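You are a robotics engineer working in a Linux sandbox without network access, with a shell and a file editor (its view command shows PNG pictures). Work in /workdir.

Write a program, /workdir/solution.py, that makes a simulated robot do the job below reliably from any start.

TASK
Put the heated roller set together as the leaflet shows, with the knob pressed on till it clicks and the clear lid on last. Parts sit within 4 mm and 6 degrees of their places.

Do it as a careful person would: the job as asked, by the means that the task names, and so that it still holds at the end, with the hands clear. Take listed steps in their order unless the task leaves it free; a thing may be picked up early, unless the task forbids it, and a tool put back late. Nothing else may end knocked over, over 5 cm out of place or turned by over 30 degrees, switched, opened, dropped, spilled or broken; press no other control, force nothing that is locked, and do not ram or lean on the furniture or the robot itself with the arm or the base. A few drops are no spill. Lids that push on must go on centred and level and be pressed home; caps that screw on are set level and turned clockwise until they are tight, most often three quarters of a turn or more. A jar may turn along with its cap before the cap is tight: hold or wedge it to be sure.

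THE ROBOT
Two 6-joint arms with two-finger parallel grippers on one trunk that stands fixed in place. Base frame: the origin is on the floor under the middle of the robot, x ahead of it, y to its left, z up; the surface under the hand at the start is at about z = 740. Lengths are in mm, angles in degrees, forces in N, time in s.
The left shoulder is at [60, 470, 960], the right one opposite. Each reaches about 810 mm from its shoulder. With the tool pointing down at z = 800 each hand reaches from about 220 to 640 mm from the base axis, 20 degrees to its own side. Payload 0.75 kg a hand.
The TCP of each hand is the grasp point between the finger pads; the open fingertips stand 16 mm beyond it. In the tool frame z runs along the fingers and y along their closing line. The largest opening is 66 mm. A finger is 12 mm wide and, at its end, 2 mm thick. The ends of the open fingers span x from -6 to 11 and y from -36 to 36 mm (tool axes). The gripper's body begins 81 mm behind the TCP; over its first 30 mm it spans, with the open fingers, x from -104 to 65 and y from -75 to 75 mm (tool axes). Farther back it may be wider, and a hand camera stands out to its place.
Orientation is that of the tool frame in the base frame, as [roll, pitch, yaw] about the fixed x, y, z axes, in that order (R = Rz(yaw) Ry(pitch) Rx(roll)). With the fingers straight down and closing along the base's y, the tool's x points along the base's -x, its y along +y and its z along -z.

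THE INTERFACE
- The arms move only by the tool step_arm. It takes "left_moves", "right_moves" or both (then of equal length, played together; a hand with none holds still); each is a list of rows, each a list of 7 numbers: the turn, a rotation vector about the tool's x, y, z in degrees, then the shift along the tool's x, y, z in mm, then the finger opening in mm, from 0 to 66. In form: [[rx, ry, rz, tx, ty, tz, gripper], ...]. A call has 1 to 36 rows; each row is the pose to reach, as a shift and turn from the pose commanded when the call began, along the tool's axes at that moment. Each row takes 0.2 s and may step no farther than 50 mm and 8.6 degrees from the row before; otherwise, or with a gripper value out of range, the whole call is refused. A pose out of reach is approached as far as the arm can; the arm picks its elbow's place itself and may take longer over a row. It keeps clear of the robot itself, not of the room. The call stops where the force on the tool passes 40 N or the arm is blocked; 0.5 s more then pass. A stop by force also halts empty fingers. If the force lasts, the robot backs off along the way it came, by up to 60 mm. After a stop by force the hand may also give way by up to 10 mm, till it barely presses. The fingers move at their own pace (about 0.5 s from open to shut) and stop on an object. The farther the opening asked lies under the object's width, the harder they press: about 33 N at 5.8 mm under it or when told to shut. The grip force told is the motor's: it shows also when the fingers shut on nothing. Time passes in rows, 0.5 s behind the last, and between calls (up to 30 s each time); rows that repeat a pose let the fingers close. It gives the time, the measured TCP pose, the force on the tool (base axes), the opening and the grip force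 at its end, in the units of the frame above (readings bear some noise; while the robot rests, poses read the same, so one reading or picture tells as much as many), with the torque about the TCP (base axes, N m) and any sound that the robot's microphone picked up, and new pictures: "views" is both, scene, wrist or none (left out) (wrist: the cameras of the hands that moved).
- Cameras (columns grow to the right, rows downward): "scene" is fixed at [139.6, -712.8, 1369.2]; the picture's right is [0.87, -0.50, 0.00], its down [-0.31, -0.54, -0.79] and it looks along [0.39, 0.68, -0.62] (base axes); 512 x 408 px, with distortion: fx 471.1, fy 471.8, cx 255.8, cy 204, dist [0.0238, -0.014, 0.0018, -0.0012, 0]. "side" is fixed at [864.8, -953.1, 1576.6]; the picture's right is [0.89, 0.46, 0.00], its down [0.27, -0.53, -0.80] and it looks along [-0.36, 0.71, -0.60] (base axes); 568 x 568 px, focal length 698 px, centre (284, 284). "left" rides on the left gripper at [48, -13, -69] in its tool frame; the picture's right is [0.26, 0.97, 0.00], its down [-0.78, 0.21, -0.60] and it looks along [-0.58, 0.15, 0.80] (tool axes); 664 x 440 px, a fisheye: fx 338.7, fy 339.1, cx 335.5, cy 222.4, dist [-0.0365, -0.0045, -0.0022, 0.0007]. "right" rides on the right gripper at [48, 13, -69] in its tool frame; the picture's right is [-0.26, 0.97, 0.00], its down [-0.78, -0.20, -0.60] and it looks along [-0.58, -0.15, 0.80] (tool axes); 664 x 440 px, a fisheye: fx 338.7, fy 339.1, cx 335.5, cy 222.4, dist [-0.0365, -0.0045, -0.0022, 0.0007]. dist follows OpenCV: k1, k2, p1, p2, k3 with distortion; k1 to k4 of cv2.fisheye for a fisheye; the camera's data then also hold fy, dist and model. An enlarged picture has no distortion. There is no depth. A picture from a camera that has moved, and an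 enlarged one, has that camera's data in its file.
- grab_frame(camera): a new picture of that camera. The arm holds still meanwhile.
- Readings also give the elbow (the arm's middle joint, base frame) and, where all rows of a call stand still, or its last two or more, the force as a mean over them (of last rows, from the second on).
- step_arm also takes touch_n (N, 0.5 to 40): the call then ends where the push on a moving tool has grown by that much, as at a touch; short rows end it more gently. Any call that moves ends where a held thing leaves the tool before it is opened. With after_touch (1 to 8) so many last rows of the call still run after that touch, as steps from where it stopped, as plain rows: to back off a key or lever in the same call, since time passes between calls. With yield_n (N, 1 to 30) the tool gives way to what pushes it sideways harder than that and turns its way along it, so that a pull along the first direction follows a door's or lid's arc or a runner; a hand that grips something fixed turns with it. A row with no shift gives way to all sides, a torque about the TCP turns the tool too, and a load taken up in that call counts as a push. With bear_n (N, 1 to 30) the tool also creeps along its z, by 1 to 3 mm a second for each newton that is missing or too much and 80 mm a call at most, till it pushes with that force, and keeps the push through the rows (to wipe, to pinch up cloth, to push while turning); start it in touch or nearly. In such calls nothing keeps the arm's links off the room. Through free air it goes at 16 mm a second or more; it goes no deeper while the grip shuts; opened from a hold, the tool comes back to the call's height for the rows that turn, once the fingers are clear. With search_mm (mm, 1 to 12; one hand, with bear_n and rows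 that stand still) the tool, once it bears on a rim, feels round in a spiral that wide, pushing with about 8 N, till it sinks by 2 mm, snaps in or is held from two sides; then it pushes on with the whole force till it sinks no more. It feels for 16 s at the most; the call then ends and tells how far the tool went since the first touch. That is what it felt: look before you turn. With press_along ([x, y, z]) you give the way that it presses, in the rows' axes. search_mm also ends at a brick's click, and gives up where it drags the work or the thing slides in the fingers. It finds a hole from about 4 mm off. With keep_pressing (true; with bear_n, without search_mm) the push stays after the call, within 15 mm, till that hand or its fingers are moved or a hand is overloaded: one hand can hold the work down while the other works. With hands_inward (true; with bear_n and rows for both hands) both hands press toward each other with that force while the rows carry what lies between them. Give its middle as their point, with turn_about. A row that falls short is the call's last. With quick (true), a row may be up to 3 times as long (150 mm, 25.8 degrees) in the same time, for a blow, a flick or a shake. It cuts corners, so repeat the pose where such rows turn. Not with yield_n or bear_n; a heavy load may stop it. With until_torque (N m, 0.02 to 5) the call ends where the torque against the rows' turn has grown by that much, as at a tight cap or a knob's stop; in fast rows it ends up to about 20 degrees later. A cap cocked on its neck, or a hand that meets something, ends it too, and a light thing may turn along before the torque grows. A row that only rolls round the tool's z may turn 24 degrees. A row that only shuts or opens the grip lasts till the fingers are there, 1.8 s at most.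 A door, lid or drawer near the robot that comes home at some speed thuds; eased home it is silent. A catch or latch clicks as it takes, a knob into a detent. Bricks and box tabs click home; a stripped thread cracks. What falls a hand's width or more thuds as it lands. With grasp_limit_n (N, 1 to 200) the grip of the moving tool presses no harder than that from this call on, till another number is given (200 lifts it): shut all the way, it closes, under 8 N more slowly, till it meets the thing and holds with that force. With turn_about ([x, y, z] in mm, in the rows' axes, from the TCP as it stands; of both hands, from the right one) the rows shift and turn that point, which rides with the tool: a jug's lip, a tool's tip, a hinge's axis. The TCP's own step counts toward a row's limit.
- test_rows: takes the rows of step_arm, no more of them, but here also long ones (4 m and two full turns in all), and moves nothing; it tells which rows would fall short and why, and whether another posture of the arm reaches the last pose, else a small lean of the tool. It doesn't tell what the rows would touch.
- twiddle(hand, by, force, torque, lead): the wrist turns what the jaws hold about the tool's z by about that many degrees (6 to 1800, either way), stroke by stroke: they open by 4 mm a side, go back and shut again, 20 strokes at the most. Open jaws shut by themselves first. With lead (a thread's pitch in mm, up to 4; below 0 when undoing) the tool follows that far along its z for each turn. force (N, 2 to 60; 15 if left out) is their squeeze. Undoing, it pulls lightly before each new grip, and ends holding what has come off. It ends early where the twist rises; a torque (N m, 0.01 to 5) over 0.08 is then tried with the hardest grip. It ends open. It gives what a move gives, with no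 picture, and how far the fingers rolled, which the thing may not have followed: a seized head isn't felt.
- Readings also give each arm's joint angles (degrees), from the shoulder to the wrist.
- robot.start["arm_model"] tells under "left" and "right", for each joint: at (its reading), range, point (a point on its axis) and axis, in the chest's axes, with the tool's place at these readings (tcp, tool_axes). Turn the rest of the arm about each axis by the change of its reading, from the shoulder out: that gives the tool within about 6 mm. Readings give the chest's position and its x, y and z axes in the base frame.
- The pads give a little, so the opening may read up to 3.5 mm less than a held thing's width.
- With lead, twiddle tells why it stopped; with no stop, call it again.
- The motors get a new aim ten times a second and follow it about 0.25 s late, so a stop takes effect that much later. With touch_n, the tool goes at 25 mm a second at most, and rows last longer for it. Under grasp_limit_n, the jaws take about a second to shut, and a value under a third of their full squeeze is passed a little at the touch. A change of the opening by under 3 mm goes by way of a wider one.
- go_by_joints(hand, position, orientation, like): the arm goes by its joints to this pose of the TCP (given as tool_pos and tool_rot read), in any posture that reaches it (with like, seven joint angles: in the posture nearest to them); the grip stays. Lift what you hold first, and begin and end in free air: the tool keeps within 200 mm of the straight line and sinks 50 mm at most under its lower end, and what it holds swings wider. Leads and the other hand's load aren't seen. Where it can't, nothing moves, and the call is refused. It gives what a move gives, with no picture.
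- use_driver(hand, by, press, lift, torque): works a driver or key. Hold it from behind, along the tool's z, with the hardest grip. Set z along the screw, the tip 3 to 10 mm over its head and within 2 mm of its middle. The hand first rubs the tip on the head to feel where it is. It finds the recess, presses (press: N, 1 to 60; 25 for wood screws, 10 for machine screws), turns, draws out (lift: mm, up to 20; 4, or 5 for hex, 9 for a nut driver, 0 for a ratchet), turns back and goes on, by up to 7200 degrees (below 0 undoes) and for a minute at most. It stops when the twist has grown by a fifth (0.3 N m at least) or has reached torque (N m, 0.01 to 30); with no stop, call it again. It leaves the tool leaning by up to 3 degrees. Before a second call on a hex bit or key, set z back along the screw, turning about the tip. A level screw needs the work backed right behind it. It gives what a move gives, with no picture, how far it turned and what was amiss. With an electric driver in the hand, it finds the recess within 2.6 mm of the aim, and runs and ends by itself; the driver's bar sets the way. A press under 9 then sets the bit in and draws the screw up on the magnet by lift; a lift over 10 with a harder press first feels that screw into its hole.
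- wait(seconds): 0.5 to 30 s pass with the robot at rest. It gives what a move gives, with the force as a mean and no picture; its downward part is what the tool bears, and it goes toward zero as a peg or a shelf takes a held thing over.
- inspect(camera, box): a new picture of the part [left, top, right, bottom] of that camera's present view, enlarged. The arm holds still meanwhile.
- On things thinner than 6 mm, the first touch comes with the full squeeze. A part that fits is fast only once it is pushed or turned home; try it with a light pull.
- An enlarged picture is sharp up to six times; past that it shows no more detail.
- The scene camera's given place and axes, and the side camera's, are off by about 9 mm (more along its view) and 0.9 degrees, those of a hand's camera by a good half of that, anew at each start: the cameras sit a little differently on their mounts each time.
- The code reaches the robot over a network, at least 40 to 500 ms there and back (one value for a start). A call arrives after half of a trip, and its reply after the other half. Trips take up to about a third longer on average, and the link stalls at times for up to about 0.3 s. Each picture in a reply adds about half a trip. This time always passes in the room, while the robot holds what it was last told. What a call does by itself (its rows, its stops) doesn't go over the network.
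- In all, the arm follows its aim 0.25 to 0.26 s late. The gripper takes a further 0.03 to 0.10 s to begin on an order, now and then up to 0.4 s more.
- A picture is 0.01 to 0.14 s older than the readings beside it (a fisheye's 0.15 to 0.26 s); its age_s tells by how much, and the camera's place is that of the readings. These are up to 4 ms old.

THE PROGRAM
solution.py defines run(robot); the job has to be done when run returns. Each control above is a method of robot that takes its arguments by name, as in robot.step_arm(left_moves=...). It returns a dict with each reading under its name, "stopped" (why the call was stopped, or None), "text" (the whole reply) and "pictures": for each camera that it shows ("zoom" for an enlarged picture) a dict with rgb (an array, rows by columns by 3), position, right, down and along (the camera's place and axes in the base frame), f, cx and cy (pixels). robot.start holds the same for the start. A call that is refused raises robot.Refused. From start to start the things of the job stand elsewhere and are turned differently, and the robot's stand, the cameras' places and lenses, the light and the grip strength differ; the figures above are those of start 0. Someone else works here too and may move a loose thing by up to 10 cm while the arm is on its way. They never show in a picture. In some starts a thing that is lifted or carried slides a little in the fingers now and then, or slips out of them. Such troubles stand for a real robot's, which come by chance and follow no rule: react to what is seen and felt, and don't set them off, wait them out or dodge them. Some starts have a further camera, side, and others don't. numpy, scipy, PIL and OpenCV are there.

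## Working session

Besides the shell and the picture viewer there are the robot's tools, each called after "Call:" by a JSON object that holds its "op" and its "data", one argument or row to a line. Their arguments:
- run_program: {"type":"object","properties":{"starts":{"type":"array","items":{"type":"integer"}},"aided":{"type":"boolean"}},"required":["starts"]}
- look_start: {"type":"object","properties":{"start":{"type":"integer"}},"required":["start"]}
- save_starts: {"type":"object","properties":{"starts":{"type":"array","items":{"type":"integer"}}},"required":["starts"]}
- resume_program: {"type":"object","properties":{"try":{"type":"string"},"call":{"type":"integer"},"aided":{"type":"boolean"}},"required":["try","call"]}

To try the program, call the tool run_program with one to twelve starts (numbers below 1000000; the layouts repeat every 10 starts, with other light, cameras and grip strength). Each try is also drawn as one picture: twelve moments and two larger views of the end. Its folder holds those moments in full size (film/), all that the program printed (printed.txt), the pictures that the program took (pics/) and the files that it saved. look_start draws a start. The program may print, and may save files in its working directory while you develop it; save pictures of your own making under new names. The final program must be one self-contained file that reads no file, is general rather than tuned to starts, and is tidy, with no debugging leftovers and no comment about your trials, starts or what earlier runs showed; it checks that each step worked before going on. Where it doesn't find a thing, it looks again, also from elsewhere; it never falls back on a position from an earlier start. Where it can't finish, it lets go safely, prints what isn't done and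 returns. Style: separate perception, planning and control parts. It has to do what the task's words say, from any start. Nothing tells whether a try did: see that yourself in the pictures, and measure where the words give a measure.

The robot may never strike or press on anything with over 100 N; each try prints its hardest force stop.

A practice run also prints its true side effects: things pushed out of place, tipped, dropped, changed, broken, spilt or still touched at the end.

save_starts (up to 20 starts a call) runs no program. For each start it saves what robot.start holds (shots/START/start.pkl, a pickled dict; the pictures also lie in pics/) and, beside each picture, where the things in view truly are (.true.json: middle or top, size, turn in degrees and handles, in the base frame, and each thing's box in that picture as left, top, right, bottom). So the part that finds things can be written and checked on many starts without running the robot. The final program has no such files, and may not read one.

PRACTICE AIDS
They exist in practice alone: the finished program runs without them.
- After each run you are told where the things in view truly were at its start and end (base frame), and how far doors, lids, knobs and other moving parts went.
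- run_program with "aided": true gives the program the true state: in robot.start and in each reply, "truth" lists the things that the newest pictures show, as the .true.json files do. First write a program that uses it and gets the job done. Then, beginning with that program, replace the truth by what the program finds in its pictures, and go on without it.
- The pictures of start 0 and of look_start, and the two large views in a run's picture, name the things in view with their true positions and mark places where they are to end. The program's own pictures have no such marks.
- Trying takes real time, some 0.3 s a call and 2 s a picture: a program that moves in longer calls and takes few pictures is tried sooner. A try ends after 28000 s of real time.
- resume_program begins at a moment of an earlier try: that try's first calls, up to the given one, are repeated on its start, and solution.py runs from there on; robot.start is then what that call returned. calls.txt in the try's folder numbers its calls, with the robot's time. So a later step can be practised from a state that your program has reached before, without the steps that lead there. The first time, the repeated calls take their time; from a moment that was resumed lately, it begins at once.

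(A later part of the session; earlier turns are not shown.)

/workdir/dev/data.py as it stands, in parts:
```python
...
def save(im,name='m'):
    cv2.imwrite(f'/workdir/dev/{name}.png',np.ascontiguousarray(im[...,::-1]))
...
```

```bash
cd /workdir && sed -n 1510,1915p solution.py
```

```text
# ======================================================================================
# The job
# ======================================================================================

class Setback(Exception):
    """A step didn't go as planned; the job goes on from what is seen afterwards."""


TROUBLES = (Setback, Stopped, ValueError)  # a fit can fail with the last where a picture shows too little


class Job:
    """Decides what to do next from what is known of the bench, does it and checks it."""

    TRIES, PATIENCE = 5, 20  # setbacks for one place, and in all

    def __init__(self, robot):
        self.arms = [Arm(robot, side) for side in SIDE_SIGN]
        self.models = [arm.model for arm in self.arms]
        self.bench = Bench(pose((500, 0, TABLE_HEIGHT - TABLE_LEVEL)))
        self.out, self.held, self.in_hand, self.taken_from = set(self.arms), None, None, None
        self.setbacks, self.trouble, self.surveys, self.lost_at = collections.Counter(), None, 0, self.bench.heater
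        # A push makes the arm give way outward, so the rack is let into its well a little short, and then centred.
        self.allowances = np.outer([kind is RACK for kind, _ in PLACES], -1.3 * EX)

    # Getting about

    def relief(self):
        return Relief(self.bench.pieces(without=[self.held]))

    def travel(self, arm, q, opening=None):
        """Takes an arm over all things to these joint angles, with the other arm out of the way."""
        for other in self.out - {arm}:
            self.park(other)
        self.out.add(arm)
        self.swing(arm, q, opening)

    def swing(self, arm, q, opening=None):
        points = hand_points(arm.side, arm.width)
        if opening is not None:
            points = np.r_[points, hand_points(arm.side, opening)]
        if self.held:
            points = np.r_[points, apply(self.in_hand, self.held.kind.shape.edge)]
        path = plan_path(arm.model, arm.joints, q, points, self.relief())
        first_half = np.arange(len(path)) < len(path) // 2
        arm.follow(path, None if opening is None else np.where(first_half, arm.opening, opening))

    def park(self, arm):
        self.swing(arm, inverse(arm.side, pose((280, 420 * SIDE_SIGN[arm.side], 1050), hand_turn(0))))
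        self.out.discard(arm)

    # Looking

    def view(self, arm, q):
        self.travel(arm, q, FULL_OPENING)
        return arm.look()

    def survey(self, arm):
        return [self.view(arm, q) for q in survey_views(arm.model, self.bench, self.surveys)]

    def get_bearings(self):
        """Finds the heater, measures both arms against it and finds the leaflet and the parts."""
        bench, sightings, pictures = self.bench, [], []

        def sight(arm, q, shift, turn):
            pictures.append(self.view(arm, q))
            T = find_heater(pictures[-1], bench.heater, shift, turn)
            if T is not None:
                sightings.append((arm.side, arm.joints, inv(pictures[-1].pose) @ T))
                guess = bench.heater if sightings[1:] else T
                bench.frame = bench.heater = calibrate(sightings, dict(zip(SIDE_SIGN, self.models)), guess)
            return T is not None

        for arm in self.arms:
            arm.regain(arm.joints)
        if not any(sight(arm, q, 280, 45) for arm in self.arms for q in lookouts(arm.side)):
            raise Setback("the heater isn't to be seen")
        for arm in self.arms:
            if sum(sight(arm, q, 50, 6) for q in calibration_views(arm.model, bench.heater, 10)) < 5:
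                raise Setback("the %s hand's camera sees too little of the heater" % arm.side)
            pictures += self.survey(arm)
        for picture in pictures:
            picture.place()
        overview = Overview(pictures, bench)
        bench.leaflet, bench.parts = overview.leaflet(), []
        find_parts(overview, bench)

    def heater_views(self, arm, radius):
        """Pictures from three sides of what lies within the radius of the deck's middle."""
        middle = apply(self.bench.heater, 30 * EZ)
        return [self.view(arm, q) for q in close_views(arm.model, arm.joints, middle, radius, self.relief(), 3)]

    def take_stock(self):
        """Looks over the whole bench, from other places than before, and finds the heater and the loose parts anew."""
        self.surveys += 1
        bench, former, pictures = self.bench, self.bench.loose(), []
        for arm in sorted(self.arms, key=lambda arm: arm not in self.out):
            pictures += self.heater_views(arm, 200) + self.survey(arm)
        views = [picture.behind(bench.parts) for picture in best_views(pictures, bench.heater[:3, 3], 100, 3)]
        sightings = itertools.chain((refit_heater(picture, bench.heater) for picture in views),
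                                    (find_heater(picture, bench.heater, 120, 30) for picture in views))
        bench.move_heater(next((T for T in sightings if T is not None), bench.heater))
        bench.parts = bench.placed()
        find_parts(Overview(pictures, bench), bench, former, self.lost_at)

    def close_ups(self, part, count):
        """Enlarged pictures of a part from different sides, by the arm that sees it best."""
        arm = min(self.arms, key=lambda arm: norm(part.middle - shoulder(arm.side)) - 100 * (arm in self.out))
        pictures = []
        for q in close_views(arm.model, arm.joints, part.middle, part.kind.radius, self.relief(), count):
            picture = self.view(arm, q)
            pictures.append(picture if part.kind is LID else arm.zoom(picture, part.middle, part.kind.radius + 20))
        return [picture.behind(self.bench.others(part)) for picture in pictures]

    def examine(self, part):
        """Makes sure of how a loose part lies."""
        pictures, part.examined = self.close_ups(part, 3), True
        if pictures:
            T, part.share = closer_pose(part, pictures, self.bench)
            part.move_to(T)
        if part.share < 0.5:
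            self.bench.doubted.append(part)
            raise Setback("the %s isn't as it seemed" % part)

    def local_shift(self, picture):
        """What takes places on the heater to where this picture has them; follows the heater if it has moved."""
        seen = refit_heater(picture.behind(self.bench.parts), self.bench.heater)
        if seen is None:
            return np.eye(4)
        off = offset(self.bench.heater, seen)
        self.bench.move_heater(nudged(self.bench.heater, off * ramp(np.hypot(norm(off[:2]), 1.5 * off[5]), 0.5, 3)))
        return seen @ inv(self.bench.heater)

    def check_hold(self, arm):
        """Measures how the held part lies in the fingers; gives the picture."""
        kind, picture = self.held.kind, arm.look()
        if arm.empty:
            raise Setback("the %s has slipped out" % kind.name)
        T, share = pose_in_hand(kind, self.in_hand, picture)
        if share > 0.4:
            self.in_hand = T
        self.held.move_to(arm.tool @ self.in_hand)
        return picture

    def check_place(self, picture, part, place):
        """Whether a part sits in its place: by this picture or, where that leaves a doubt, by closer ones."""
        shift, expected = self.local_shift(picture), part.pose
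        T, share = refit(part.kind, shift @ expected, [picture.behind(self.bench.others(part))], IN_PLACE)
        part.move_to(inv(shift) @ T)
        if share < 0.6 or not self.bench.sits(part, place):
            part.move_to(expected)
            T, share = refit(part.kind, expected, self.close_ups(part, 3), IN_PLACE)
            part.move_to(T)
        return share > 0.45 and self.bench.sits(part, place, SEEING_ERROR)

    def check_all(self):
        """Looks whether the rollers and the clips, and so the rack under them, are still in their places."""
        pictures = self.heater_views(min(self.arms, key=lambda arm: arm not in self.out), 130)
        for part in (part for part in self.bench.placed() if part.kind.colour in TINTS):
            views = [picture.behind(self.bench.others(part)) for picture in pictures]
            seen = Part(part.kind, *refit(part.kind, part.pose, views, IN_PLACE))
            if seen.share < 0.45 or not self.bench.sits(seen, part.place):
                T, share = refit(part.kind, part.pose, self.close_ups(part, 3), IN_PLACE)
                part.move_to(T)
                if share < 0.3 or share > 0.55 and not self.bench.sits(part, part.place, SEEING_ERROR):
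                    part.place = None
        if self.bench.open_places()[1:]:
            raise Setback("a part has left its place")

    # Handling

    def pick(self, arm, part, tool):
        """Takes a part with the tool at this pose; doesn't if it lies otherwise than was planned for."""
        kind, before = part.kind, part.pose
        self.travel(arm, arm.model.joints(tool @ pose(-STAND_OFF * EZ)), kind.grip_width + PICK_ROOM)
        T, share = refit(kind, before, [arm.look().behind(self.bench.others(part))], (8, 8, 1.5, 4, 4, 12))
        off = offset(before, T)
        if share < 0.55 and not (part.examined and share > 0.35):
            if part.examined:
                raise Setback("the %s isn't there" % part)
            self.examine(part)
            return False
        part.move_to(T)
        if norm(off[:3]) > 5 or norm(off[3:]) > 10:
            return False
        tool = T @ inv(before) @ tool
        arm.glide(tool @ pose(-22 * EZ))
        arm.settle(tool @ pose(-22 * EZ), (1.5, 1.5, 1.5))
        arm.glide(tool, 8)
        arm.settle(tool, (1.0, 1.2, 1.5), tries=3)
        arm.set_opening(0)
        if abs(arm.width - kind.grip_width + 1) > 1.5 + kind.grip_width / 8:
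            arm.set_opening(kind.grip_width + PICK_ROOM)
            arm.glide(tool @ pose(-STAND_OFF * EZ), free=False)
            raise Setback("the fingers missed the %s" % part)
        self.held, self.in_hand, self.taken_from = part, inv(arm.tool) @ T, T
        arm.glide(shifted(arm.tool, 30 * EZ), free=False)
        self.check_hold(arm)
        return True

    def lower(self, arm, target, entries):
        """Lines the held part up over a pose and lowers it there; gives how far above it has stuck."""
        foot = self.held.kind.foot(target)
        frame, radii = self.in_hand @ inv(target) @ foot, [1.2, 2.2, 3.2] if any(entries) else []

        def tool_at(height):
            return shifted(foot, EZ * height) @ inv(frame)

        def height():
            return (arm.tool @ frame)[2, 3] - foot[2, 3]

        for entry in entries:
            arm.glide(tool_at(entry + 4), 8)
            arm.settle(shifted(foot, EZ * (entry + 4)), (0.7, 1.5, 0.8) if entry else (1.5, 2, 1.5), frame, tries=5)
        for aim, enough in ((entry - 7, entry - 3.5), (0, 2.0), (-3, 2.0)):
            if height() > enough > 0:
                arm.glide(tool_at(aim), 8, free=False)
                while radii and height() > max(enough, self.held.kind.slack - 2):
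                    arm.wiggle(tool_at(height() - 7), radii.pop(0))
                if height() > max(aim, 0) + 6:
                    break
        return height()

    def press_home(self, arm):
        """Pushes the held knob down, harder and harder, until it clicks."""
        for force in (6, 12, 16, 20, 24, 28):
            if not arm.clicked:
                arm.bear(self.in_hand, force)
        arm.bear(self.in_hand, 0)
        return arm.clicked

    def press_aside(self, arm, target):
        """Pushes the low rim of the lid, held at a slant, against the deck, so that the high one will drop clear."""
        way = -unit(target[:3, 2] * (1, 1, 0))
        path = arm.model.joints(shifted(arm.tool, np.outer(range(1, 8), way)))
        path = path[joint_room(path) > -1.5]
        if len(path):
            arm.follow(path, free=False)

    def let_go(self, arm):
        part, self.held, self.lost_at = self.held, None, self.held.pose
        arm.set_opening(max(part.kind.release_opening, arm.width + 6))
        arm.glide(shifted(arm.tool, 45 * EZ), 10, free=False)

    def best_pose(self, arm, goals):
        """Of these goals for the held part and their twins, the pose that the arm reaches best, and its cost."""
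        options = np.array([goal.pose for goal in goals])[:, None] @ self.held.kind.twins
        cost = hold_cost(arm.model, self.held.kind, options @ inv(self.in_hand), self.relief(), goals[0].on_ground)
        cost += np.array([[goal.cost] for goal in goals])
        return options.reshape(-1, 4, 4)[cost.argmin()], cost.min()

    def hover(self, arm, place):
        """Brings the held part over its place; gives the pose to lower it to, or None if the grip doesn't allow one."""
        for _ in range(4):
            target, cost = self.best_pose(arm, goals_in_place(self.bench, place))
            if not np.isfinite(cost):
                break
            before, relative = self.in_hand, inv(self.bench.pose_of(place)) @ target
            tool = shifted(target, EZ * self.held.kind.hover_height) @ inv(before)
            way = offset(arm.tool, tool)
            if norm(way[:2]) < 6 and norm(way[3:]) < 5:
                arm.glide(tool, 10, free=False)
            else:
                self.travel(arm, arm.model.joints(tool))
            shift = self.local_shift(self.check_hold(arm))
            if norm(offset(before, self.in_hand) / (4, 4, 4, 6, 6, 6)) < 1:
                return shift @ self.bench.pose_of(place) @ relative
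        return None

    def insert(self, arm, place):
        """Puts the held part into its place; doesn't if it is held in a way that won't do."""
        part, kind = self.held, self.held.kind
        for aside in np.r_[np.zeros((2, 3)), disc(1.8, 0, sides=3) @ rot(EZ, 60 * self.setbacks[place])]:
            target, arm.clicked = self.hover(arm, place), False
            if target is None:
                return False
            height = self.lower(arm, shifted(target, aside + self.allowances[place]), kind.entries)
            if height < kind.slack and (kind is not KNOB or self.press_home(arm)):
                if kind is RACK:
                    arm.glide(shifted(target, EZ * (height - 3)) @ inv(self.in_hand), free=False)
                if kind is LID and angle(target[:3, 2], EZ) > 1.5:
                    self.press_aside(arm, target)
                part.move_to(self.bench.pose_of(place))
                self.let_go(arm)
                if kind is not KNOB and not self.check_place(arm.look(), part, place):
                    miss = offset(self.bench.pose_of(place), part.pose)[:3] * (1, 1, 0)
                    if norm(miss) < 12:  # after a near miss, the next try aims a little to the other side
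                        self.allowances[place] -= 2 * unit(miss)
                    raise Setback("the %s doesn't sit in its place" % part)
                part.place = place
                return True
            arm.glide(shifted(target, EZ * kind.hover_height) @ inv(self.in_hand), 10, free=False)
        raise Setback("the %s sticks above its place" % kind.name)

    def set_down(self, arm, planned=None):
        """Stands the held part on the mat: as planned if that can still be done, else wherever it can."""
        part, kind = self.held, self.held.kind
        target, cost = self.best_pose(arm, [planned]) if planned else (None, np.inf)
        for turns in (kind.uprights, kind.rests):
            if cost > AWKWARD:
                goals = goals_on_mat(self.bench, kind, self.relief(), turns, 12)
                target, cost = self.best_pose(arm, [Goal(self.taken_from, True, AWKWARD)] + goals)
        self.travel(arm, arm.model.joints(shifted(target, 15 * EZ) @ inv(self.in_hand)))
        self.check_hold(arm)
        self.lower(arm, target, [0])
        part.move_to(target)
        part.examined = False
        if target[2, 2] < 0.9:  # it may roll or tip, and so has to be seen again
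            part.share = 0.0
        self.let_go(arm)

    # The steps in their order

    def fill(self, place):
        """Gets a part into this place, moving it or its neighbours to better spots first where that is needed."""
        kind = PLACES[place][0]
        for _ in range(12):
            move = plan_next(self.models, self.bench, place)
            if move is None:
                raise Setback("no %s is to be seen" % kind.name)
            part, feasible = move.part, np.isfinite(move.cost)
            doubtful = part.kind is KNOB or part.share < 0.7 or part in self.bench.strays() or not feasible
            if doubtful and not part.examined:
                self.examine(part)
            elif not feasible:
                raise Setback("the %s can't be got at" % part)
            elif self.pick(arm := self.arms[move.arm], part, move.tool):
                if not move.end.on_ground and self.insert(arm, place):
                    return
                self.set_down(arm, move.end if move.end.on_ground else None)
        raise Setback("the %s won't go into its place" % kind.name)

    def next_place(self):
        """The leaflet's next place; of those for one kind, the farthest first."""
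        vacant = self.bench.open_places()
        kinds = [PLACES[place][0] for place in vacant]
        ready = [place for place, kind in zip(vacant, kinds) if self.setbacks[place] < self.TRIES
                 and not (kind is CLIP and RACK in kinds) and not (kind is LID and len(vacant) > 1)]
        ready = [place for place in ready if PLACES[place][0] is PLACES[ready[0]][0]]
        shoulders = np.array([shoulder(side) for side in SIDE_SIGN])
        return max(ready, key=lambda place: norm(self.bench.pose_of(place)[:3, 3] - shoulders).min(), default=None)

    def recover(self):
        """Frees the arms and the hands after a setback."""
        for arm in self.arms:
            if not arm.aim_known:
                arm.come_free()
        for arm in self.out if self.held else ():
            if arm.empty:
                self.bench.parts.remove(self.held)
                self.held, self.lost_at = None, arm.tool @ self.in_hand
            else:
                self.set_down(arm)

    def assemble(self):
        """Fills the places one by one; after a setback, or while parts are missing, it first takes stock."""
        upset = any(self.bench.missing().values())
        while (place := self.next_place()) is not None and sum(self.setbacks.values()) < self.PATIENCE:
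            try:
                if upset:
                    self.recover()
                    self.take_stock()
                    upset = False
                    continue
                if PLACES[place][0] is LID and not self.bench.strays():
                    self.check_all()
                self.fill(place)
            except TROUBLES as trouble:
                self.setbacks[place] += 1
                self.trouble, upset = trouble, True

    def withdraw(self):
        """Puts down whatever is still held and takes both hands away from the bench."""
        self.recover()
        for arm in list(self.out):
            self.park(arm)

    def persist(self, step):
        """Does a step, anew after each setback; gives whether it got done."""
        for attempt in range(self.TRIES):
            try:
                if attempt:
                    self.recover()
                step()
                return True
            except TROUBLES as trouble:
                self.trouble = trouble
        return False

    def report(self):
        undone = collections.Counter(PLACES[place][0].name for place in self.bench.open_places())
        if not undone:
            return "The set is put together."
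        parts = ", ".join("%d x %s" % (count, name) for name, count in undone.items())
        return "Not in place: %s. Last trouble: %s." % (parts, self.trouble)


def run(robot):
    job = Job(robot)
    if job.persist(job.get_bearings):
        job.assemble()
    if not job.persist(job.withdraw):
        print("The hands couldn't be taken away: %s." % job.trouble)
    print(job.report())
```

View /workdir/runs/039_start91/film.png

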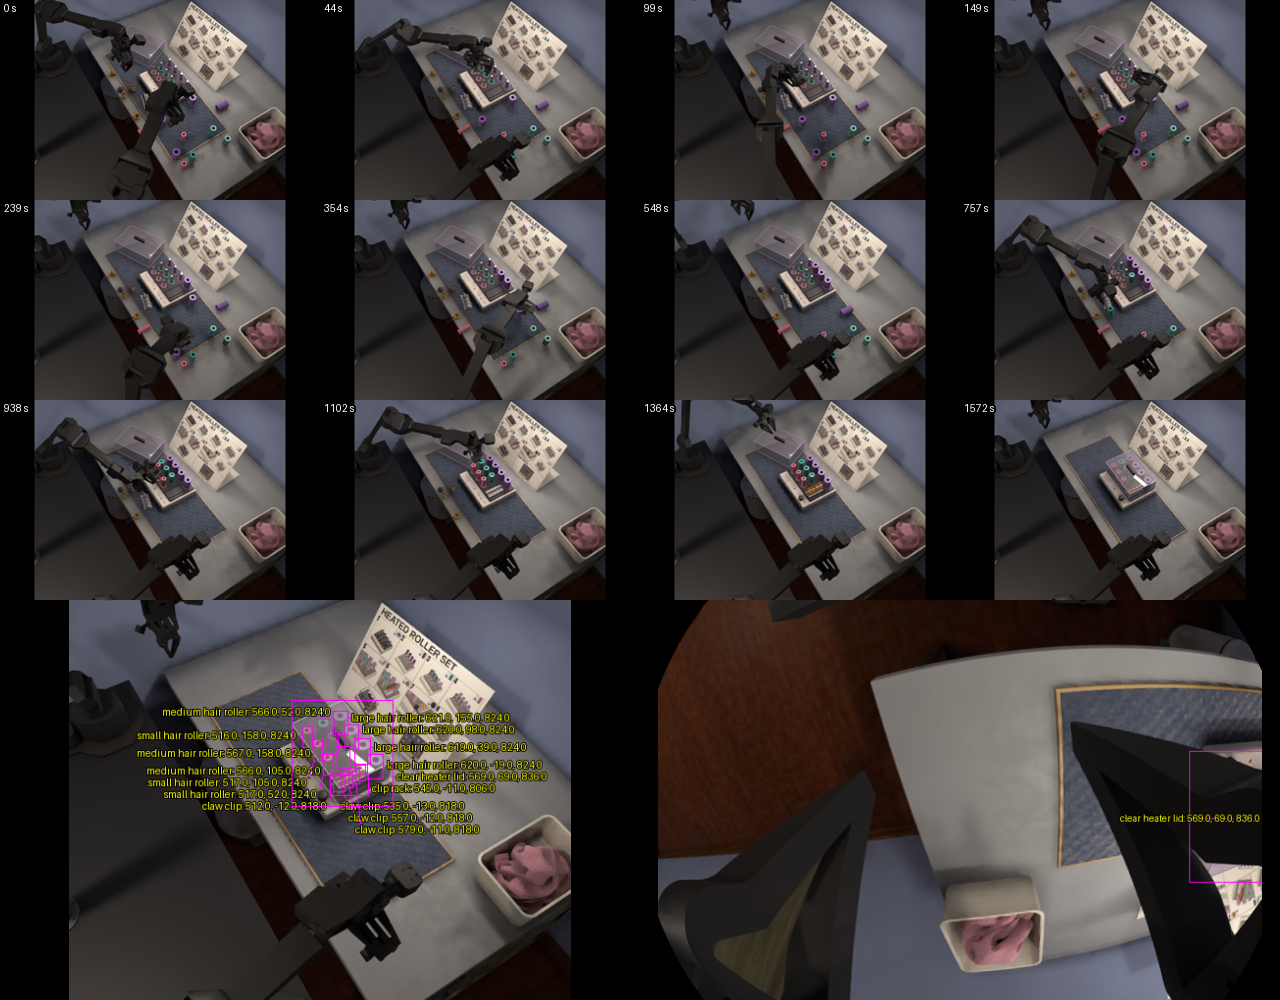

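View /workdir/runs/039_start90/film.png

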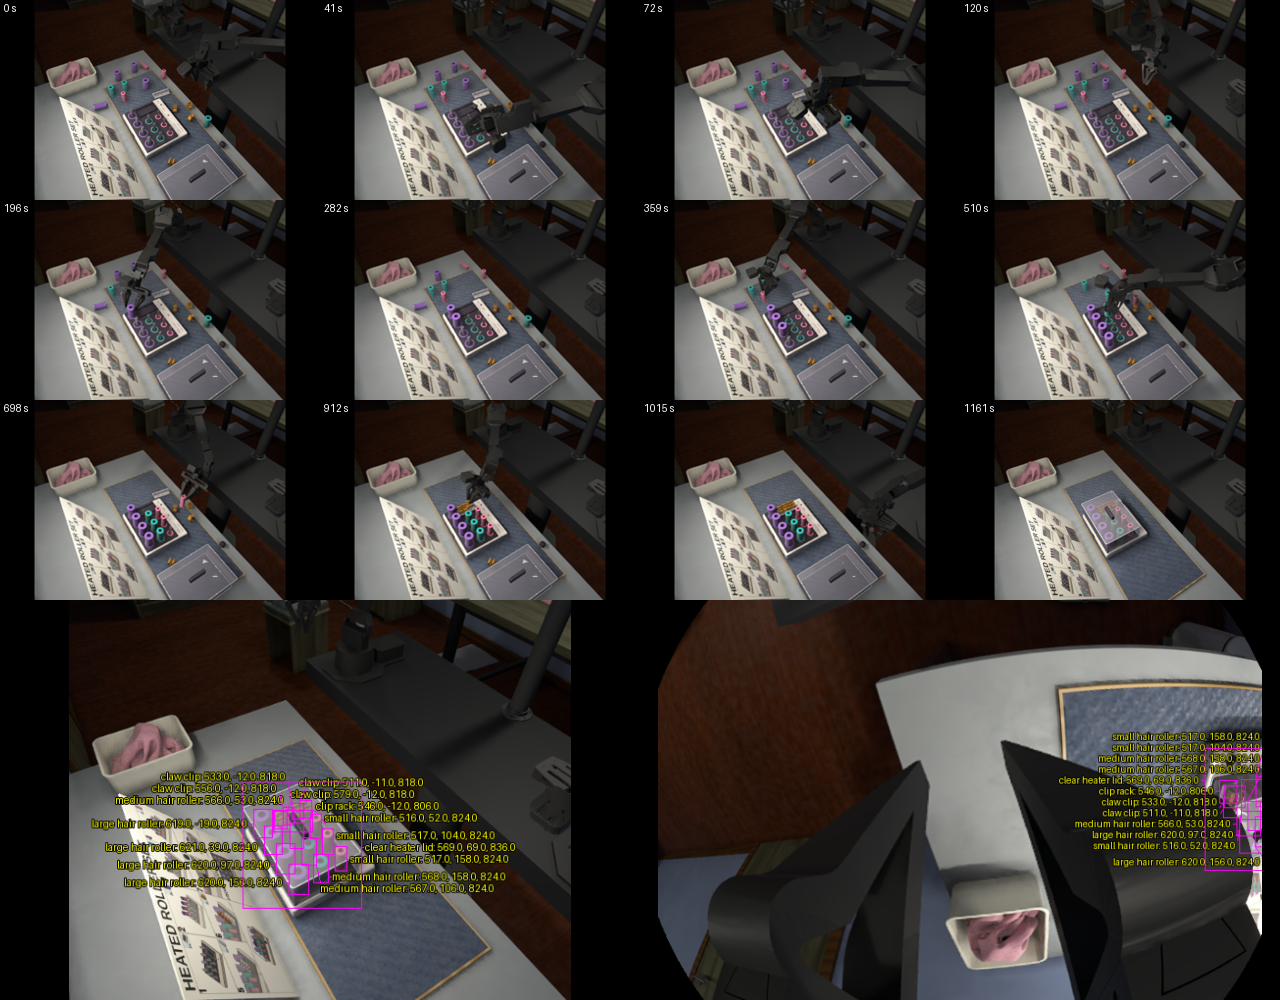

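```bash
cd /workdir && sed -n 441,492p solution.py; sed -n 517,560p solution.py; sed -n 1379,1510p solution.py; cat runs/039_start87/pics/603_left.json
```

```text
def knob():
    shape = Shape(centred([lathe([(12.85, 0), (12.85, 17.8), (12.2, 18.8)], sides=32)]))
    rests = [(UPRIGHT, [0]), (ON_SIDE, range(0, 360, 30))]
    by_top = grips([(0, 3, 9, 0), (0, 4, 12, 0.6)], LEANS)
    by_side = grips([(0, 0, 9, 0.5)], [90]) + grips([(0, -4, 11, 1)], (125, 135))
    return Kind("knob", "slate", shape, ALL_ROUND, rests, by_top + by_side, grip_width=25.7, entries=[11], slack=6)


def lid():
    shell, handle = centred([box((-83, 83), (-123, 123), (0, 82)),
                             prism([(-7, 82), (7, 82), (7, 101), (4, 104), (-4, 104), (-7, 101)], (-35, 35))])
    rims = Drawing([rectangle((-82, 82), (-122, 122), z) for z in (-51, 29)], "bright line", step=8)
    near_edge = pose(shell.min(0) * (1, 0, 1))
    slants = [(near_edge @ spin(EY, -tilt) @ inv(near_edge), 2.5 + tilt / 2) for tilt in (2, 4, 6, 8)]
    by_handle = grips([(y, 43.5, 8, (y / 16) ** 2) for y in (0, -10, -20, -27)], LEANS)
    return Kind("lid", "clear", Shape([shell, handle], step=20), HALF_TURNS, [(UPRIGHT, range(0, 180, 15))], by_handle,
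                grip_width=14, entries=[70, 9], slants=slants, release_room=26,
                features=[rims, Shape([handle], step=4)])


LARGE, MEDIUM, SMALL = (roller("large roller", "purple", 18.9), roller("medium roller", "teal", 15.8),
                        roller("small roller", "pink", 12.6))
CLIP, RACK, KNOB, LID = clip(), rack(), knob(), lid()

# The heater's frame: origin on the deck, x away from the dial, y along the rows of posts.
MAT_LEVEL, TABLE_LEVEL, BODY_LEVEL, WELL_FLOOR, POST_HEIGHT = -45.0, -53.0, -9.0, 0.9, 50.0
POSTS = {LARGE: [(53.0, 87.0 - 58 * k) for k in range(4)],
         MEDIUM: [(0.0, 90.0 - 53 * k) for k in range(3)],
         SMALL: [(-50.0, 90.0 - 53 * k) for k in range(3)]}
RING_RADIUS = {LARGE: 18.0, MEDIUM: 15.0, SMALL: 12.0}
RINGS = [Drawing([disc(RING_RADIUS[kind] + s * 2.9, 0, post, 36)[::s] for post in posts for s in (1, -1)],
                 kind.colour, step=9) for kind, posts in POSTS.items()]
WELL, SHAFT, DECK = np.array([-21.5, -78.9]), np.array([-103.8, -77.2]), np.array([2.7, 0.0])
HEATER_PLAN = np.array([[-128, 90], [-130, 130]])
DECK_PLAN, WELL_PLAN = ((-75.4, 81.2), (-118.8, 118.8)), ((-72, 29.5), (-103.5, -54.5))
HEATER_BODY = Shape([box(*HEATER_PLAN, (MAT_LEVEL, BODY_LEVEL)), box(*DECK_PLAN, (BODY_LEVEL, 0))], step=50)
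DECK_EDGE = Shape([box(*DECK_PLAN, (BODY_LEVEL, -0.9))], step=7)
HEATER_PIECES = HEATER_BODY.pieces + [box(*WELL_PLAN, (0, 7)), lathe([(3.5, BODY_LEVEL), (3.5, 2)], SHAFT)] + [
    lathe([(0.4 * RING_RADIUS[kind], z) for z in (0, POST_HEIGHT)], post) for kind in POSTS for post in POSTS[kind]]

# The parts' places, in the order of the leaflet.
PLACES = [(kind, kind.standing_on(np.array([*point, level]), R)) for kind, points, level, R in
          [(kind, posts, 0, UPRIGHT) for kind, posts in POSTS.items()]
          + [(RACK, [WELL], WELL_FLOOR, rot(EZ, 90)),
             (CLIP, [WELL + (x, 0) for x in (33, 11, -11, -33)], WELL_FLOOR + RACK_PLATE, rot(EZ, 90)),
             (KNOB, [SHAFT], BODY_LEVEL, UPRIGHT), (LID, [DECK], BODY_LEVEL, UPRIGHT)] for point in points]

# The bench, in the frame that the heater has at first, and the leaflet in the frame of its foot.
MAT, MAT_BORDER, TABLE = np.array([[-228, 102], [-391, 391]]), 6.5, np.array([[-277, 420], [-605, 545]])
BASKET = box((108, 340), (-620, -425), (TABLE_LEVEL, TABLE_LEVEL + 110))
WALL = box((-800, 800), (560, 700), (TABLE_LEVEL, 700))
LEAFLET_WIDTH, LEAFLET_SLOPE, LEAFLET_DEPTH = 420.0, 1.85, 145.0
class Picture:
    """A hand camera's picture, placed in the base frame through its arm's model."""

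    LENS_RADIUS = 340

    def __init__(self, data, model, joints, opening):
        self.rgb, self.model, self.joints, self.opening = np.asarray(data["rgb"]), model, joints, opening
        self.focal = np.array([data["f"], data.get("fy", data["f"])], float)
        self.centre = np.array([data["cx"], data["cy"]], float)
        self.fisheye = np.r_[1, data["dist"]] if data.get("model") == "fisheye" else None
        if self.fisheye is None:
            self.rgb = cv2.resize(self.rgb, None, fx=0.5, fy=0.5, interpolation=cv2.INTER_AREA)
            self.focal, self.centre = self.focal / 2, (self.centre - 0.5) / 2
        self.evened, self.screens = evened(self.rgb), []
        self.place()

    def place(self):
        self.pose = self.model.camera(self.joints)
        self.eye, self.tool = self.pose[:3, 3], self.model.tool(self.joints)

    def project(self, points):
        local = (points - self.eye) @ self.pose[:3, :3]
        if self.fisheye is None:
            return local[..., :2] / np.maximum(local[..., 2:], 1e-3) * self.focal + self.centre
        across = np.maximum(np.hypot(local[..., 0], local[..., 1]), 1e-9)
        theta = np.arctan2(across, local[..., 2])
        bent = theta * np.polyval(self.fisheye[::-1], np.minimum(theta, 1.3) ** 2)
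        return local[..., :2] * (bent / across)[..., None] * self.focal + self.centre

    def rays(self, pixels):
        u = (pixels - self.centre) / self.focal
        if self.fisheye is not None:
            theta = bent = np.maximum(norm(u), 1e-9)
            for _ in range(6):
                theta = bent / np.polyval(self.fisheye[::-1], theta ** 2)
            u = u * (np.tan(theta) / bent)[..., None]
        return unit(np.concatenate([u, np.ones_like(u[..., :1])], -1)) @ self.pose[:3, :3].T

    def sample(self, image, points):
        """The image's values where the points appear."""
        pixels = self.project(points).reshape(-1, 2)
        count, width = len(pixels), 256
        grid = np.resize(np.clip(pixels, -9, 9999), (count // width + 1, width, 2)).astype(np.float32)
        values = cv2.remap(image, grid, None, cv2.INTER_LINEAR).reshape((-1,) + image.shape[2:])
class Arm:
    """Moves one arm to true poses, making up for its joints' lag, and takes its pictures."""

    ROW_SHIFT, ROW_TURN, ROWS_A_CALL = 45.0, 8.0, 36
    STIFFNESS = np.array([0.75, 4.6, 4.0, 0.25, 0.75, 0.2])  # N m a degree
    NOTICEABLE = np.array([0.03, 0.06, 0.1, 0.1, 0.1, 0.25])

    def __init__(self, robot, side):
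        self.robot, self.side, self.model, self.lag = robot, side, ArmModel(side), Lag(side)
        self.opening, self.clicked = FULL_OPENING, False
        self._read(robot.start)
        self.aim, self.aim_known = self.joints, False

    def _read(self, reply):
        """Takes in a reply; the finely read tool position sharpens the rounded joint angles."""
        self.reply = reply
        q = np.delete(np.array(reply[self.side + "_joint angles"], float), 2)
        J = jacobian(self.side, q)[:3]
        miss = reply[self.side + "_tool_pos"] - forward(self.side, q)[:3, 3]
        self.joints = q + J.T @ np.linalg.solve(J @ J.T + 4.0 * np.eye(3), miss)
        self.width = float(reply[self.side + "_gripper_width"])
        self.clicked |= any(sound in str(reply.get("heard")) for sound in ("snap", "click"))

    def _call(self, control, **arguments):
        try:
            return getattr(self.robot, control)(**arguments)
        except self.robot.Refused as refusal:
            raise Stopped(str(refusal)) from refusal

    @property
    def tool(self):
        return self.model.tool(self.joints)

    @property
    def empty(self):
        return self.width < 0.8

    def regain(self, q):
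        """Goes to q by an absolute command, which makes the commanded pose known again."""
        T = forward(self.side, q)
        angles = Rotation.from_matrix(T[:3, :3]).as_euler("xyz", degrees=True)
        self._read(self._call("go_by_joints", hand=self.side, position=T[:3, 3].tolist(), orientation=angles.tolist(),
                              like=np.insert(q, 2, 0).tolist()))
        self.aim, self.aim_known = q, True

    def come_free(self):
        """After a stop: rises a little, and makes the commanded pose known again."""
        up = self.tool[2, :3]
        rows = [[0, 0, 0, *(height * up).tolist(), self.opening] for height in (6, 14, 22, 28)]
        self._read(self._call("step_arm", **{self.side + "_moves": rows}))
        self.regain(in_range(self.joints - self.lag.expect(self.joints, np.zeros(6))))

    def _send(self, aims, openings, **options):
        """Plays motor aims as rows, split where a step or a call would be too long."""
        rows, last = [], self.aim
        for aim, opening in zip(aims, openings):
            step = offset(forward(self.side, last), forward(self.side, aim))
            parts = int(max(norm(step[:3]) / self.ROW_SHIFT, norm(step[3:]) / self.ROW_TURN)) + 1
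            rows += [(q, opening) for q in np.linspace(last, aim, parts + 1)[1:]]
            last = aim
        for k in range(0, len(rows), self.ROWS_A_CALL):
            chunk, origin = rows[k:k + self.ROWS_A_CALL], inv(forward(self.side, self.aim))
            steps = origin @ forward(self.side, np.array([q for q, _ in chunk]))
            moves = np.c_[rotvec(steps), steps[:, :3, 3], [opening for _, opening in chunk]]
            self._read(self._call("step_arm", **{self.side + "_moves": moves.tolist()}, **options))
            self.aim, self.opening = chunk[-1]
            if self.reply["stopped"]:
                self.aim, self.aim_known = self.joints, False
                raise Stopped(self.reply["stopped"])

    def follow(self, path, opening=None, free=True, **options):
        """Runs through joint positions, one a row, leading each moving joint by its lag."""
        start = last = self.joints
        aims, way = [], np.zeros(6)
        for q in path:
            moving = np.abs(q - last) > self.NOTICEABLE
            way, last = np.where(moving, np.sign(q - last), way), np.where(moving, q, last)
            aims.append(q - self.lag.expect(q, way))
        self._send(aims, np.broadcast_to(self.opening if opening is None else opening, len(aims)).tolist(), **options)
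        if free and self.aim_known:
            self.lag.learn(self.joints, way * (np.abs(path[-1] - start) > self.NOTICEABLE), self.joints - self.aim)

    def glide(self, T, step=15.0, opening=None, **options):
        """Goes to T in a straight line, about a step a row."""
        way = offset(self.tool, T)
        rows = max(2, int(max(norm(way[:3]) / step, norm(way[3:]) / 4)) + 1)
        share = eased(np.arange(1, rows + 1) / rows)
        self.follow(self.model.joints(nudged(self.tool, share[:, None] * way)), opening, **options)

    def settle(self, T, leeway, frame=np.eye(4), tries=8):
        """Corrects until a frame on the tool is within the leeway (across, in height, in turn) of T."""
        scale = 1 / np.array(leeway, float)[[0, 0, 1, 2, 2, 2]]
        for left in range(tries, -1, -1):
            miss = offset(self.tool @ frame, T) * scale
            worst = max(norm(miss[:2]), abs(miss[2]), norm(miss[3:]))
            if worst < 1 or not left:
                return worst < 1
            J = jacobian(self.side, self.joints, frame) * scale[:, None]
            change = np.linalg.solve(J.T @ J + 0.3 * np.eye(6), J.T @ miss)
            moved = np.abs(change) > self.NOTICEABLE
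            J[:, ~moved] = 0
            change = np.linalg.solve(J.T @ J + 0.1 * np.eye(6), J.T @ miss)
            self.follow([self.joints + change] * 2)

    def wiggle(self, T, radius):
        """Circles round a pose, so that a part that bears on a rim finds its way in."""
        circle = np.r_[disc(radius, 0, sides=8), [(radius, 0, 0), (0, 0, 0)]]
        self.follow(self.model.joints(shifted(T, circle)), free=False)

    def bear(self, frame, force):
        """Pushes straight down through a frame on the tool with about this force, and with none sideways."""
        q, lever = self.joints, np.degrees(jacobian(self.side, self.joints, frame)[2]) / 1000
        way = np.sign(self.model.joints(shifted(self.tool, -EZ)) - q) * (force > 0)
        aim = q - self.lag.expect(q, way) - force * lever / self.STIFFNESS
        self._send(np.linspace(self.aim, aim, 4)[1:], [self.opening] * 3)

    def set_opening(self, opening):
        self._send([self.aim], [opening])

    def look(self):
        """A picture from the hand's camera, once the arm has come to rest."""
        self._send([self.aim], [self.opening], views="wrist")
        return Picture(self.reply["pictures"][self.side], self.model, self.joints, self.width)

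    def zoom(self, picture, point, radius):
        """What lies within the radius of a point, enlarged from the view that this picture has."""
        size = np.array(picture.rgb.shape[1::-1])
        half = int(np.clip(radius * picture.focal[0] / norm(point - picture.eye), 40, size[1] / 2))
        corner = np.clip(picture.project(point) - half, 0, size - 2 * half).astype(int)
        reply = self._call("inspect", camera=self.side, box=[int(v) for v in (*corner, *(corner + 2 * half))])
        return Picture(reply["pictures"]["zoom"], self.model, self.joints, self.width)

{"position": [557.4, 152.3, 939.2], "right": [0.9883, 0.0967, -0.1173], "down": [0.122, -0.044, 0.9916], "along": [0.0907, -0.9944, -0.0553], "f": 338.7, "cx": 335.5, "cy": 222.4, "fy": 339.1, "dist": [-0.0365, -0.0045, -0.0022, 0.0007], "model": "fisheye", "age_s": 0.234}
```

```bash
cd /workdir && for d in runs/039_start*; do echo "== $d"; ls $d/pics/*.png | xargs -n1 basename | sed 's/_left.png/L/;s/_right.png/R/;s/_zoom.png/z/;s/_scene.png/S/;s/_side.png/s/' | tr '\n' ' '; echo; done
```

```text
== runs/039_start125
000L 000R 000S 000s 006L 010L 013L 015L 018L 021L 024L 026L 029L 031L 034L 037L 039L 042L 044L 047L 049L 054R 057R 059R 062R 064R 067R 069R 072R 074R 076R 079R 082R 084R 086R 089R 091R 094R 100R 103R 116R 120L 125L 128L 130L 141L 145R 150R 154R 166R 168R 177R 180R 189L 194L 196L 204L 207R 214R 216R 227R 230R 241R 243R 251L 257L 259L 267L 270R 276R 279R 286L 291L 294L 304L 306L 316L 318L 326L 330R 335R 338R 351R 353R 358R 360R 368L 375L 377L 385L 388L 389z 391L 392z 394L 395z 398L 404L 407L 415R 423R 427R 434R 436R 441R 443R 451R 454L 459L 461L 470R 475R 477R 485R 490L 497L 499L 506L 507z 509L 510z 512L 513z 518R 524R 527R 536R 541L 546L 548L 554L 555z 557L 558z 560L 561z 565R 571R 574R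 582R 585L 586z 588L 589z 591L 592z 594L 603L 607L 617L 619L 621L 623L 626L 628L 630L 637L 639L 647L 656L 660L 677L 
== runs/039_start87
000L 000R 000S 000s 006L 010L 012L 016L 018L 021L 023L 026L 029L 032L 035L 039L 041L 044L 046L 048L 051L 056R 058R 061R 063R 066R 068R 071R 073R 075R 078R 081R 083R 085R 087R 090R 092R 095R 102R 106R 112R 115R 122R 124R 133L 138L 140L 151L 155R 160R 162R 172L 177L 179L 186L 189R 195R 197R 205L 206z 208L 209z 211L 212z 215L 220L 222L 228L 231L 239L 241L 249L 252R 258R 261R 268L 274L 276L 282L 286R 292R 296R 298R 300R 302R 305R 307R 309R 311R 313R 316L 319L 321L 323L 325L 327L 329L 331L 334L 337R 342R 345R 352L 357L 360L 368L 370L 378L 380L 388L 391R 396R 398R 409R 412R 417R 419R 427L 432L 437L 445L 449R 454R 458R 467R 469R 474R 476R 482R 485R 491R 494R 500R 503R 508R 512R 520R 523L 528L 530L 542L 544L 545z 547L 548z 550L 551z 553L 558L 561L 573L 575L 577L 579L 584L 586L 603L 
== runs/039_start88
000L 000R 000S 000s 006L 010L 013L 015L 019L 022L 025L 027L 030L 033L 036L 040L 042L 045L 048L 050L 053L 058R 060R 063R 065R 068R 071R 073R 076R 078R 081R 083R 086R 088R 090R 093R 095R 098R 107R 111R 118R 122L 127L 130L 137L 140R 141z 144R 145z 147R 148z 151R 156R 158R 168L 175L 177L 187L 191R 198R 200R 208L 213L 216L 222L 224L 232L 234L 240L 244R 249R 251R 259L 271L 274L 283L 286R 292R 294R 301L 307L 309L 316L 319L 330L 333L 340L 343L 351L 354L 365L 368R 373R 375R 385L 392L 394L 403L 407R 415R 417R 423R 426R 433R 436R 443R 446L 453L 455L 463L 465L 472L 475L 482R 487R 489R 500R 504L 509L 511L 518R 524R 526R 537R 540L 541z 543L 544z 546L 547z 550L 556L 559L 571L 573L 575L 578L 581L 583L 585L 588L 595L 597L 605L 607L 612L 615L 630L 
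== runs/039_start89
000L 000R 000S 000s 006L 010L 013L 016L 018L 022L 025L 028L 030L 033L 037L 041L 043L 046L 049L 051L 054L 059R 061R 064R 067R 070R 072R 075R 077R 080R 082R 085R 087R 089R 092R 094R 096R 099R 101R 102z 105R 106z 108R 109z 113R 118R 121R 132R 135R 140R 142R 151L 159L 162L 173L 177R 178z 180R 181z 183R 184z 187R 193R 195R 203L 208L 210L 218L 221R 229R 231R 240L 245L 247L 253L 256L 262L 264L 271L 274R 279R 281R 291L 301L 303L 310L 313R 319R 321R 328L 336L 338L 345L 347L 355L 358L 366L 368L 374L 376L 384L 387R 395R 397R 405L 413L 415L 426L 428L 433L 436L 444L 447L 452L 454L 461R 466R 470R 478R 481L 488L 492L 500L 502L 503z 505L 506z 508L 509z 513L 520L 523L 534L 537L 544L 547L 555L 557L 558z 560L 561z 563L 564z 568L 573L 576L 590L 592L 594L 598L 603L 605L 622L 
== runs/039_start90
000L 000R 000S 000s 006L 009L 011L 014L 017L 020L 022L 025L 027L 030L 033L 037L 039L 042L 044L 046L 049L 054R 056R 059R 061R 064R 066R 069R 071R 074R 076R 080R 082R 084R 087R 089R 091R 094R 100R 103R 115R 117R 127R 131R 139L 150L 152L 164L 168R 176R 180R 188L 195L 197L 204L 207R 217R 219R 226R 234R 236R 244R 249R 251R 259L 260z 262L 263z 265L 266z 268L 279L 281L 288L 292L 300L 303L 315L 317L 324L 326L 334L 337R 343R 345R 354L 363L 367L 375L 377L 384L 386L 395L 397L 404L 407L 417L 420R 429R 433R 440L 448L 453L 463L 467R 474R 477R 485R 488R 494R 497R 505R 507R 516R 518R 524R 528L 535L 537L 545R 550R 552R 560R 563L 570L 572L 582R 589R 591R 597R 600L 601z 603L 604z 606L 607z 612L 618L 621L 632L 634L 636L 639L 647L 649L 658L 660L 666L 670L 672L 689L 
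== runs/039_start91
000L 000R 000S 000s 006L 009L 011L 014L 017L 020L 022L 025L 028L 031L 034L 037L 039L 042L 044L 047L 049L 055R 057R 060R 063R 066R 068R 071R 073R 076R 078R 081R 084R 086R 089R 091R 093R 096R 101R 104R 116R 119R 129R 131R 139L 144L 147L 156L 160R 162R 163z 165R 166z 169R 170z 172R 178R 180R 188R 189z 191R 192z 194R 195z 199L 204L 206L 213L 216R 225R 230R 233R 235R 237R 239R 241R 244R 246R 248R 251L 253L 256L 258L 260L 262L 264L 266L 269L 274R 281R 283R 290R 291z 293R 294z 296R 297z 301L 309L 311L 317L 321R 327R 329R 341R 343R 349R 351R 359L 364L 366L 377L 381R 386R 388R 395L 403L 405L 415L 418R 423R 426R 434R 437L 443L 447L 455L 458R 465R 467R 475L 480L 482L 492L 495R 501R 504R 513R 516L 522L 526L 536L 539R 545R 548R 555R 557R 558z 560R 561z 563R 564z 568L 574L 576L 586L 589L 597L 600L 607L 610L 611z 613L 614z 616L 617z 619L 624L 627L 636L 638L 640L 643L 648L 652L 654L 656L 659L 661L 663L 665L 667L 671L 674R 676R 678R 680R 682R 684R 686R 688R 691R 693R 695R 698R 701L 706L 708L 722L 
== runs/039_start92
000L 000R 000S 000s 006L 010L 013L 015L 019L 022L 025L 027L 030L 033L 036L 040L 042L 045L 047L 050L 052L 057R 059R 062R 064R 067R 070R 072R 075R 077R 079R 082R 084R 087R 089R 091R 094R 097R 102R 105R 112R 116L 125L 127L 137L 141R 147R 150R 160L 165L 168L 179L 184R 190R 193R 202L 208L 210L 220L 224R 229R 231R 239R 241R 247R 251R 261L 266L 268L 276L 280R 288R 290R 299L 304L 306L 317L 320R 325R 328R 336R 339L 348L 351L 358L 361R 368R 371R 379L 388L 390L 399L 401L 406L 408L 418L 422R 430R 434R 441R 444R 452R 455R 464R 467L 472L 475L 487L 489L 494L 496L 504R 509R 511R 520R 523L 524z 526L 527z 529L 530z 533L 539L 542L 553L 555L 557L 560L 566L 569L 571L 588L 
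== runs/039_start93
000L 000R 000S 000s 006L 009L 011L 015L 017L 020L 022L 025L 028L 030L 033L 036L 038L 041L 043L 046L 048L 053R 055R 058R 060R 063R 066R 068R 071R 073R 076R 078R 081R 083R 085R 088R 090R 093R 102R 106R 118R 122L 124L 126z 128L 129z 131L 132z 135L 142L 146L 153L 157R 163R 165R 174L 182L 184L 192L 195R 201R 203R 211L 219L 221L 229L 232L 238L 242L 251L 255R 260R 262R 270L 278L 281L 290L 293R 300R 302R 310L 315L 317L 326L 330R 336R 338R 347R 351L 357L 359L 365L 369R 375R 377R 384L 390L 394L 400L 405R 410R 413R 419R 423R 429R 432R 438R 443L 451L 454L 466L 469L 474L 476L 487L 489L 494L 497L 505R 510R 512R 519R 522L 523z 526L 527z 529L 530z 532L 537L 539L 549L 551L 554L 556L 557z 559L 560z 562L 563z 565L 566z 568L 569z 571L 572z 574L 579L 582L 600L 
== runs/039_start94
000L 000R 000S 000s 005L 009L 011L 014L 017L 019L 022L 024L 027L 030L 033L 037L 039L 042L 044L 046L 049L 054R 056R 059R 062R 064R 067R 069R 072R 074R 077R 080R 082R 084R 087R 089R 091R 094R 099R 102R 114R 117R 122R 124R 133L 140L 142L 154L 158R 163R 166R 177L 182L 184L 191L 194R 200R 202R 210L 216L 218L 225L 227L 232L 234L 242L 245R 253R 255R 263L 268L 270L 276L 280R 285R 287R 295L 300L 302L 310L 312L 320L 322L 328L 331R 337R 339R 347R 349R 358R 360R 367L 372L 375L 381L 384R 390R 394R 405R 408L 417L 420L 430L 433R 438R 442R 449R 453L 459L 463L 469L 472L 477L 481L 487L 489L 490z 492L 493z 495L 496z 498L 504L 506L 518L 520L 522L 524L 525z 527L 528z 531L 533z 535L 540L 542L 552L 554L 560L 563L 579L 
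== runs/039_start96
000L 000R 000S 000s 006L 010L 013L 015L 018L 021L 024L 027L 029L 032L 035L 039L 041L 044L 046L 049L 051L 056R 059R 061R 064R 067R 069R 072R 074R 076R 079R 082R 084R 086R 089R 091R 093R 096R 101R 104R 115R 118R 124R 126R 135L 138R 139z 142R 143z 145R 146z 149R 156R 158R 165R 166z 168R 169z 173R 174z 177L 185L 187L 199L 202R 210R 212R 220L 229L 232L 240L 243R 252R 257R 267L 268z 271L 272z 274L 275z 277L 283L 285L 293L 296R 304R 308R 316R 318R 324R 327R 335L 343L 346L 353L 356R 363R 365R 375L 383L 385L 395L 397L 403L 405L 414L 417L 427L 429L 435L 438R 444R 446R 453L 461L 463L 472L 475R 483R 486R 494R 497R 505R 508R 514R 517R 524R 528R 539R 542L 547L 551L 557L 560L 565L 568L 574L 576L 578z 580L 581z 583L 584z 586L 593L 596L 607L 610L 612L 615L 624L 627L 643L 
```

```bash
cd /workdir && mkdir -p look && python3 - <<'E'
from PIL import Image, ImageDraw
import glob
def mont(items,out,cols=3,size=(664,440),scale=0.75):
    w,h=int(size[0]*scale),int(size[1]*scale)
    rows=(len(items)+cols-1)//cols
    M=Image.new('RGB',(w*cols,h*rows))
    for i,(s,n) in enumerate(items):
        f=glob.glob(f'runs/039_start{s}/pics/{n:03d}_*.png')[0]
        im=Image.open(f).convert('RGB').resize((w,h))
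        ImageDraw.Draw(im).text((5,5),f'{s}:{n}',fill=(255,255,0))
        M.paste(im,((i%cols)*w,(i//cols)*h))
    M.save(out)
mont([(87,n) for n in (282,286,292,296,298,300,337,342,345)],'look/w87.png')
mont([(91,n) for n in (213,216,225,230,233,235,274,281,283)],'look/w91a.png')
mont([(91,n) for n in (636,643,648,652,654,656,701,706,722)],'look/w91b.png')
E
tail -5 runs/039_start87/calls.txt
```

```text
549 1057.4 s step_arm
550 1058.4 s step_arm
551 1059.9 s step_arm
552 1060.7 s step_arm
553 1065.9 s step_arm
```

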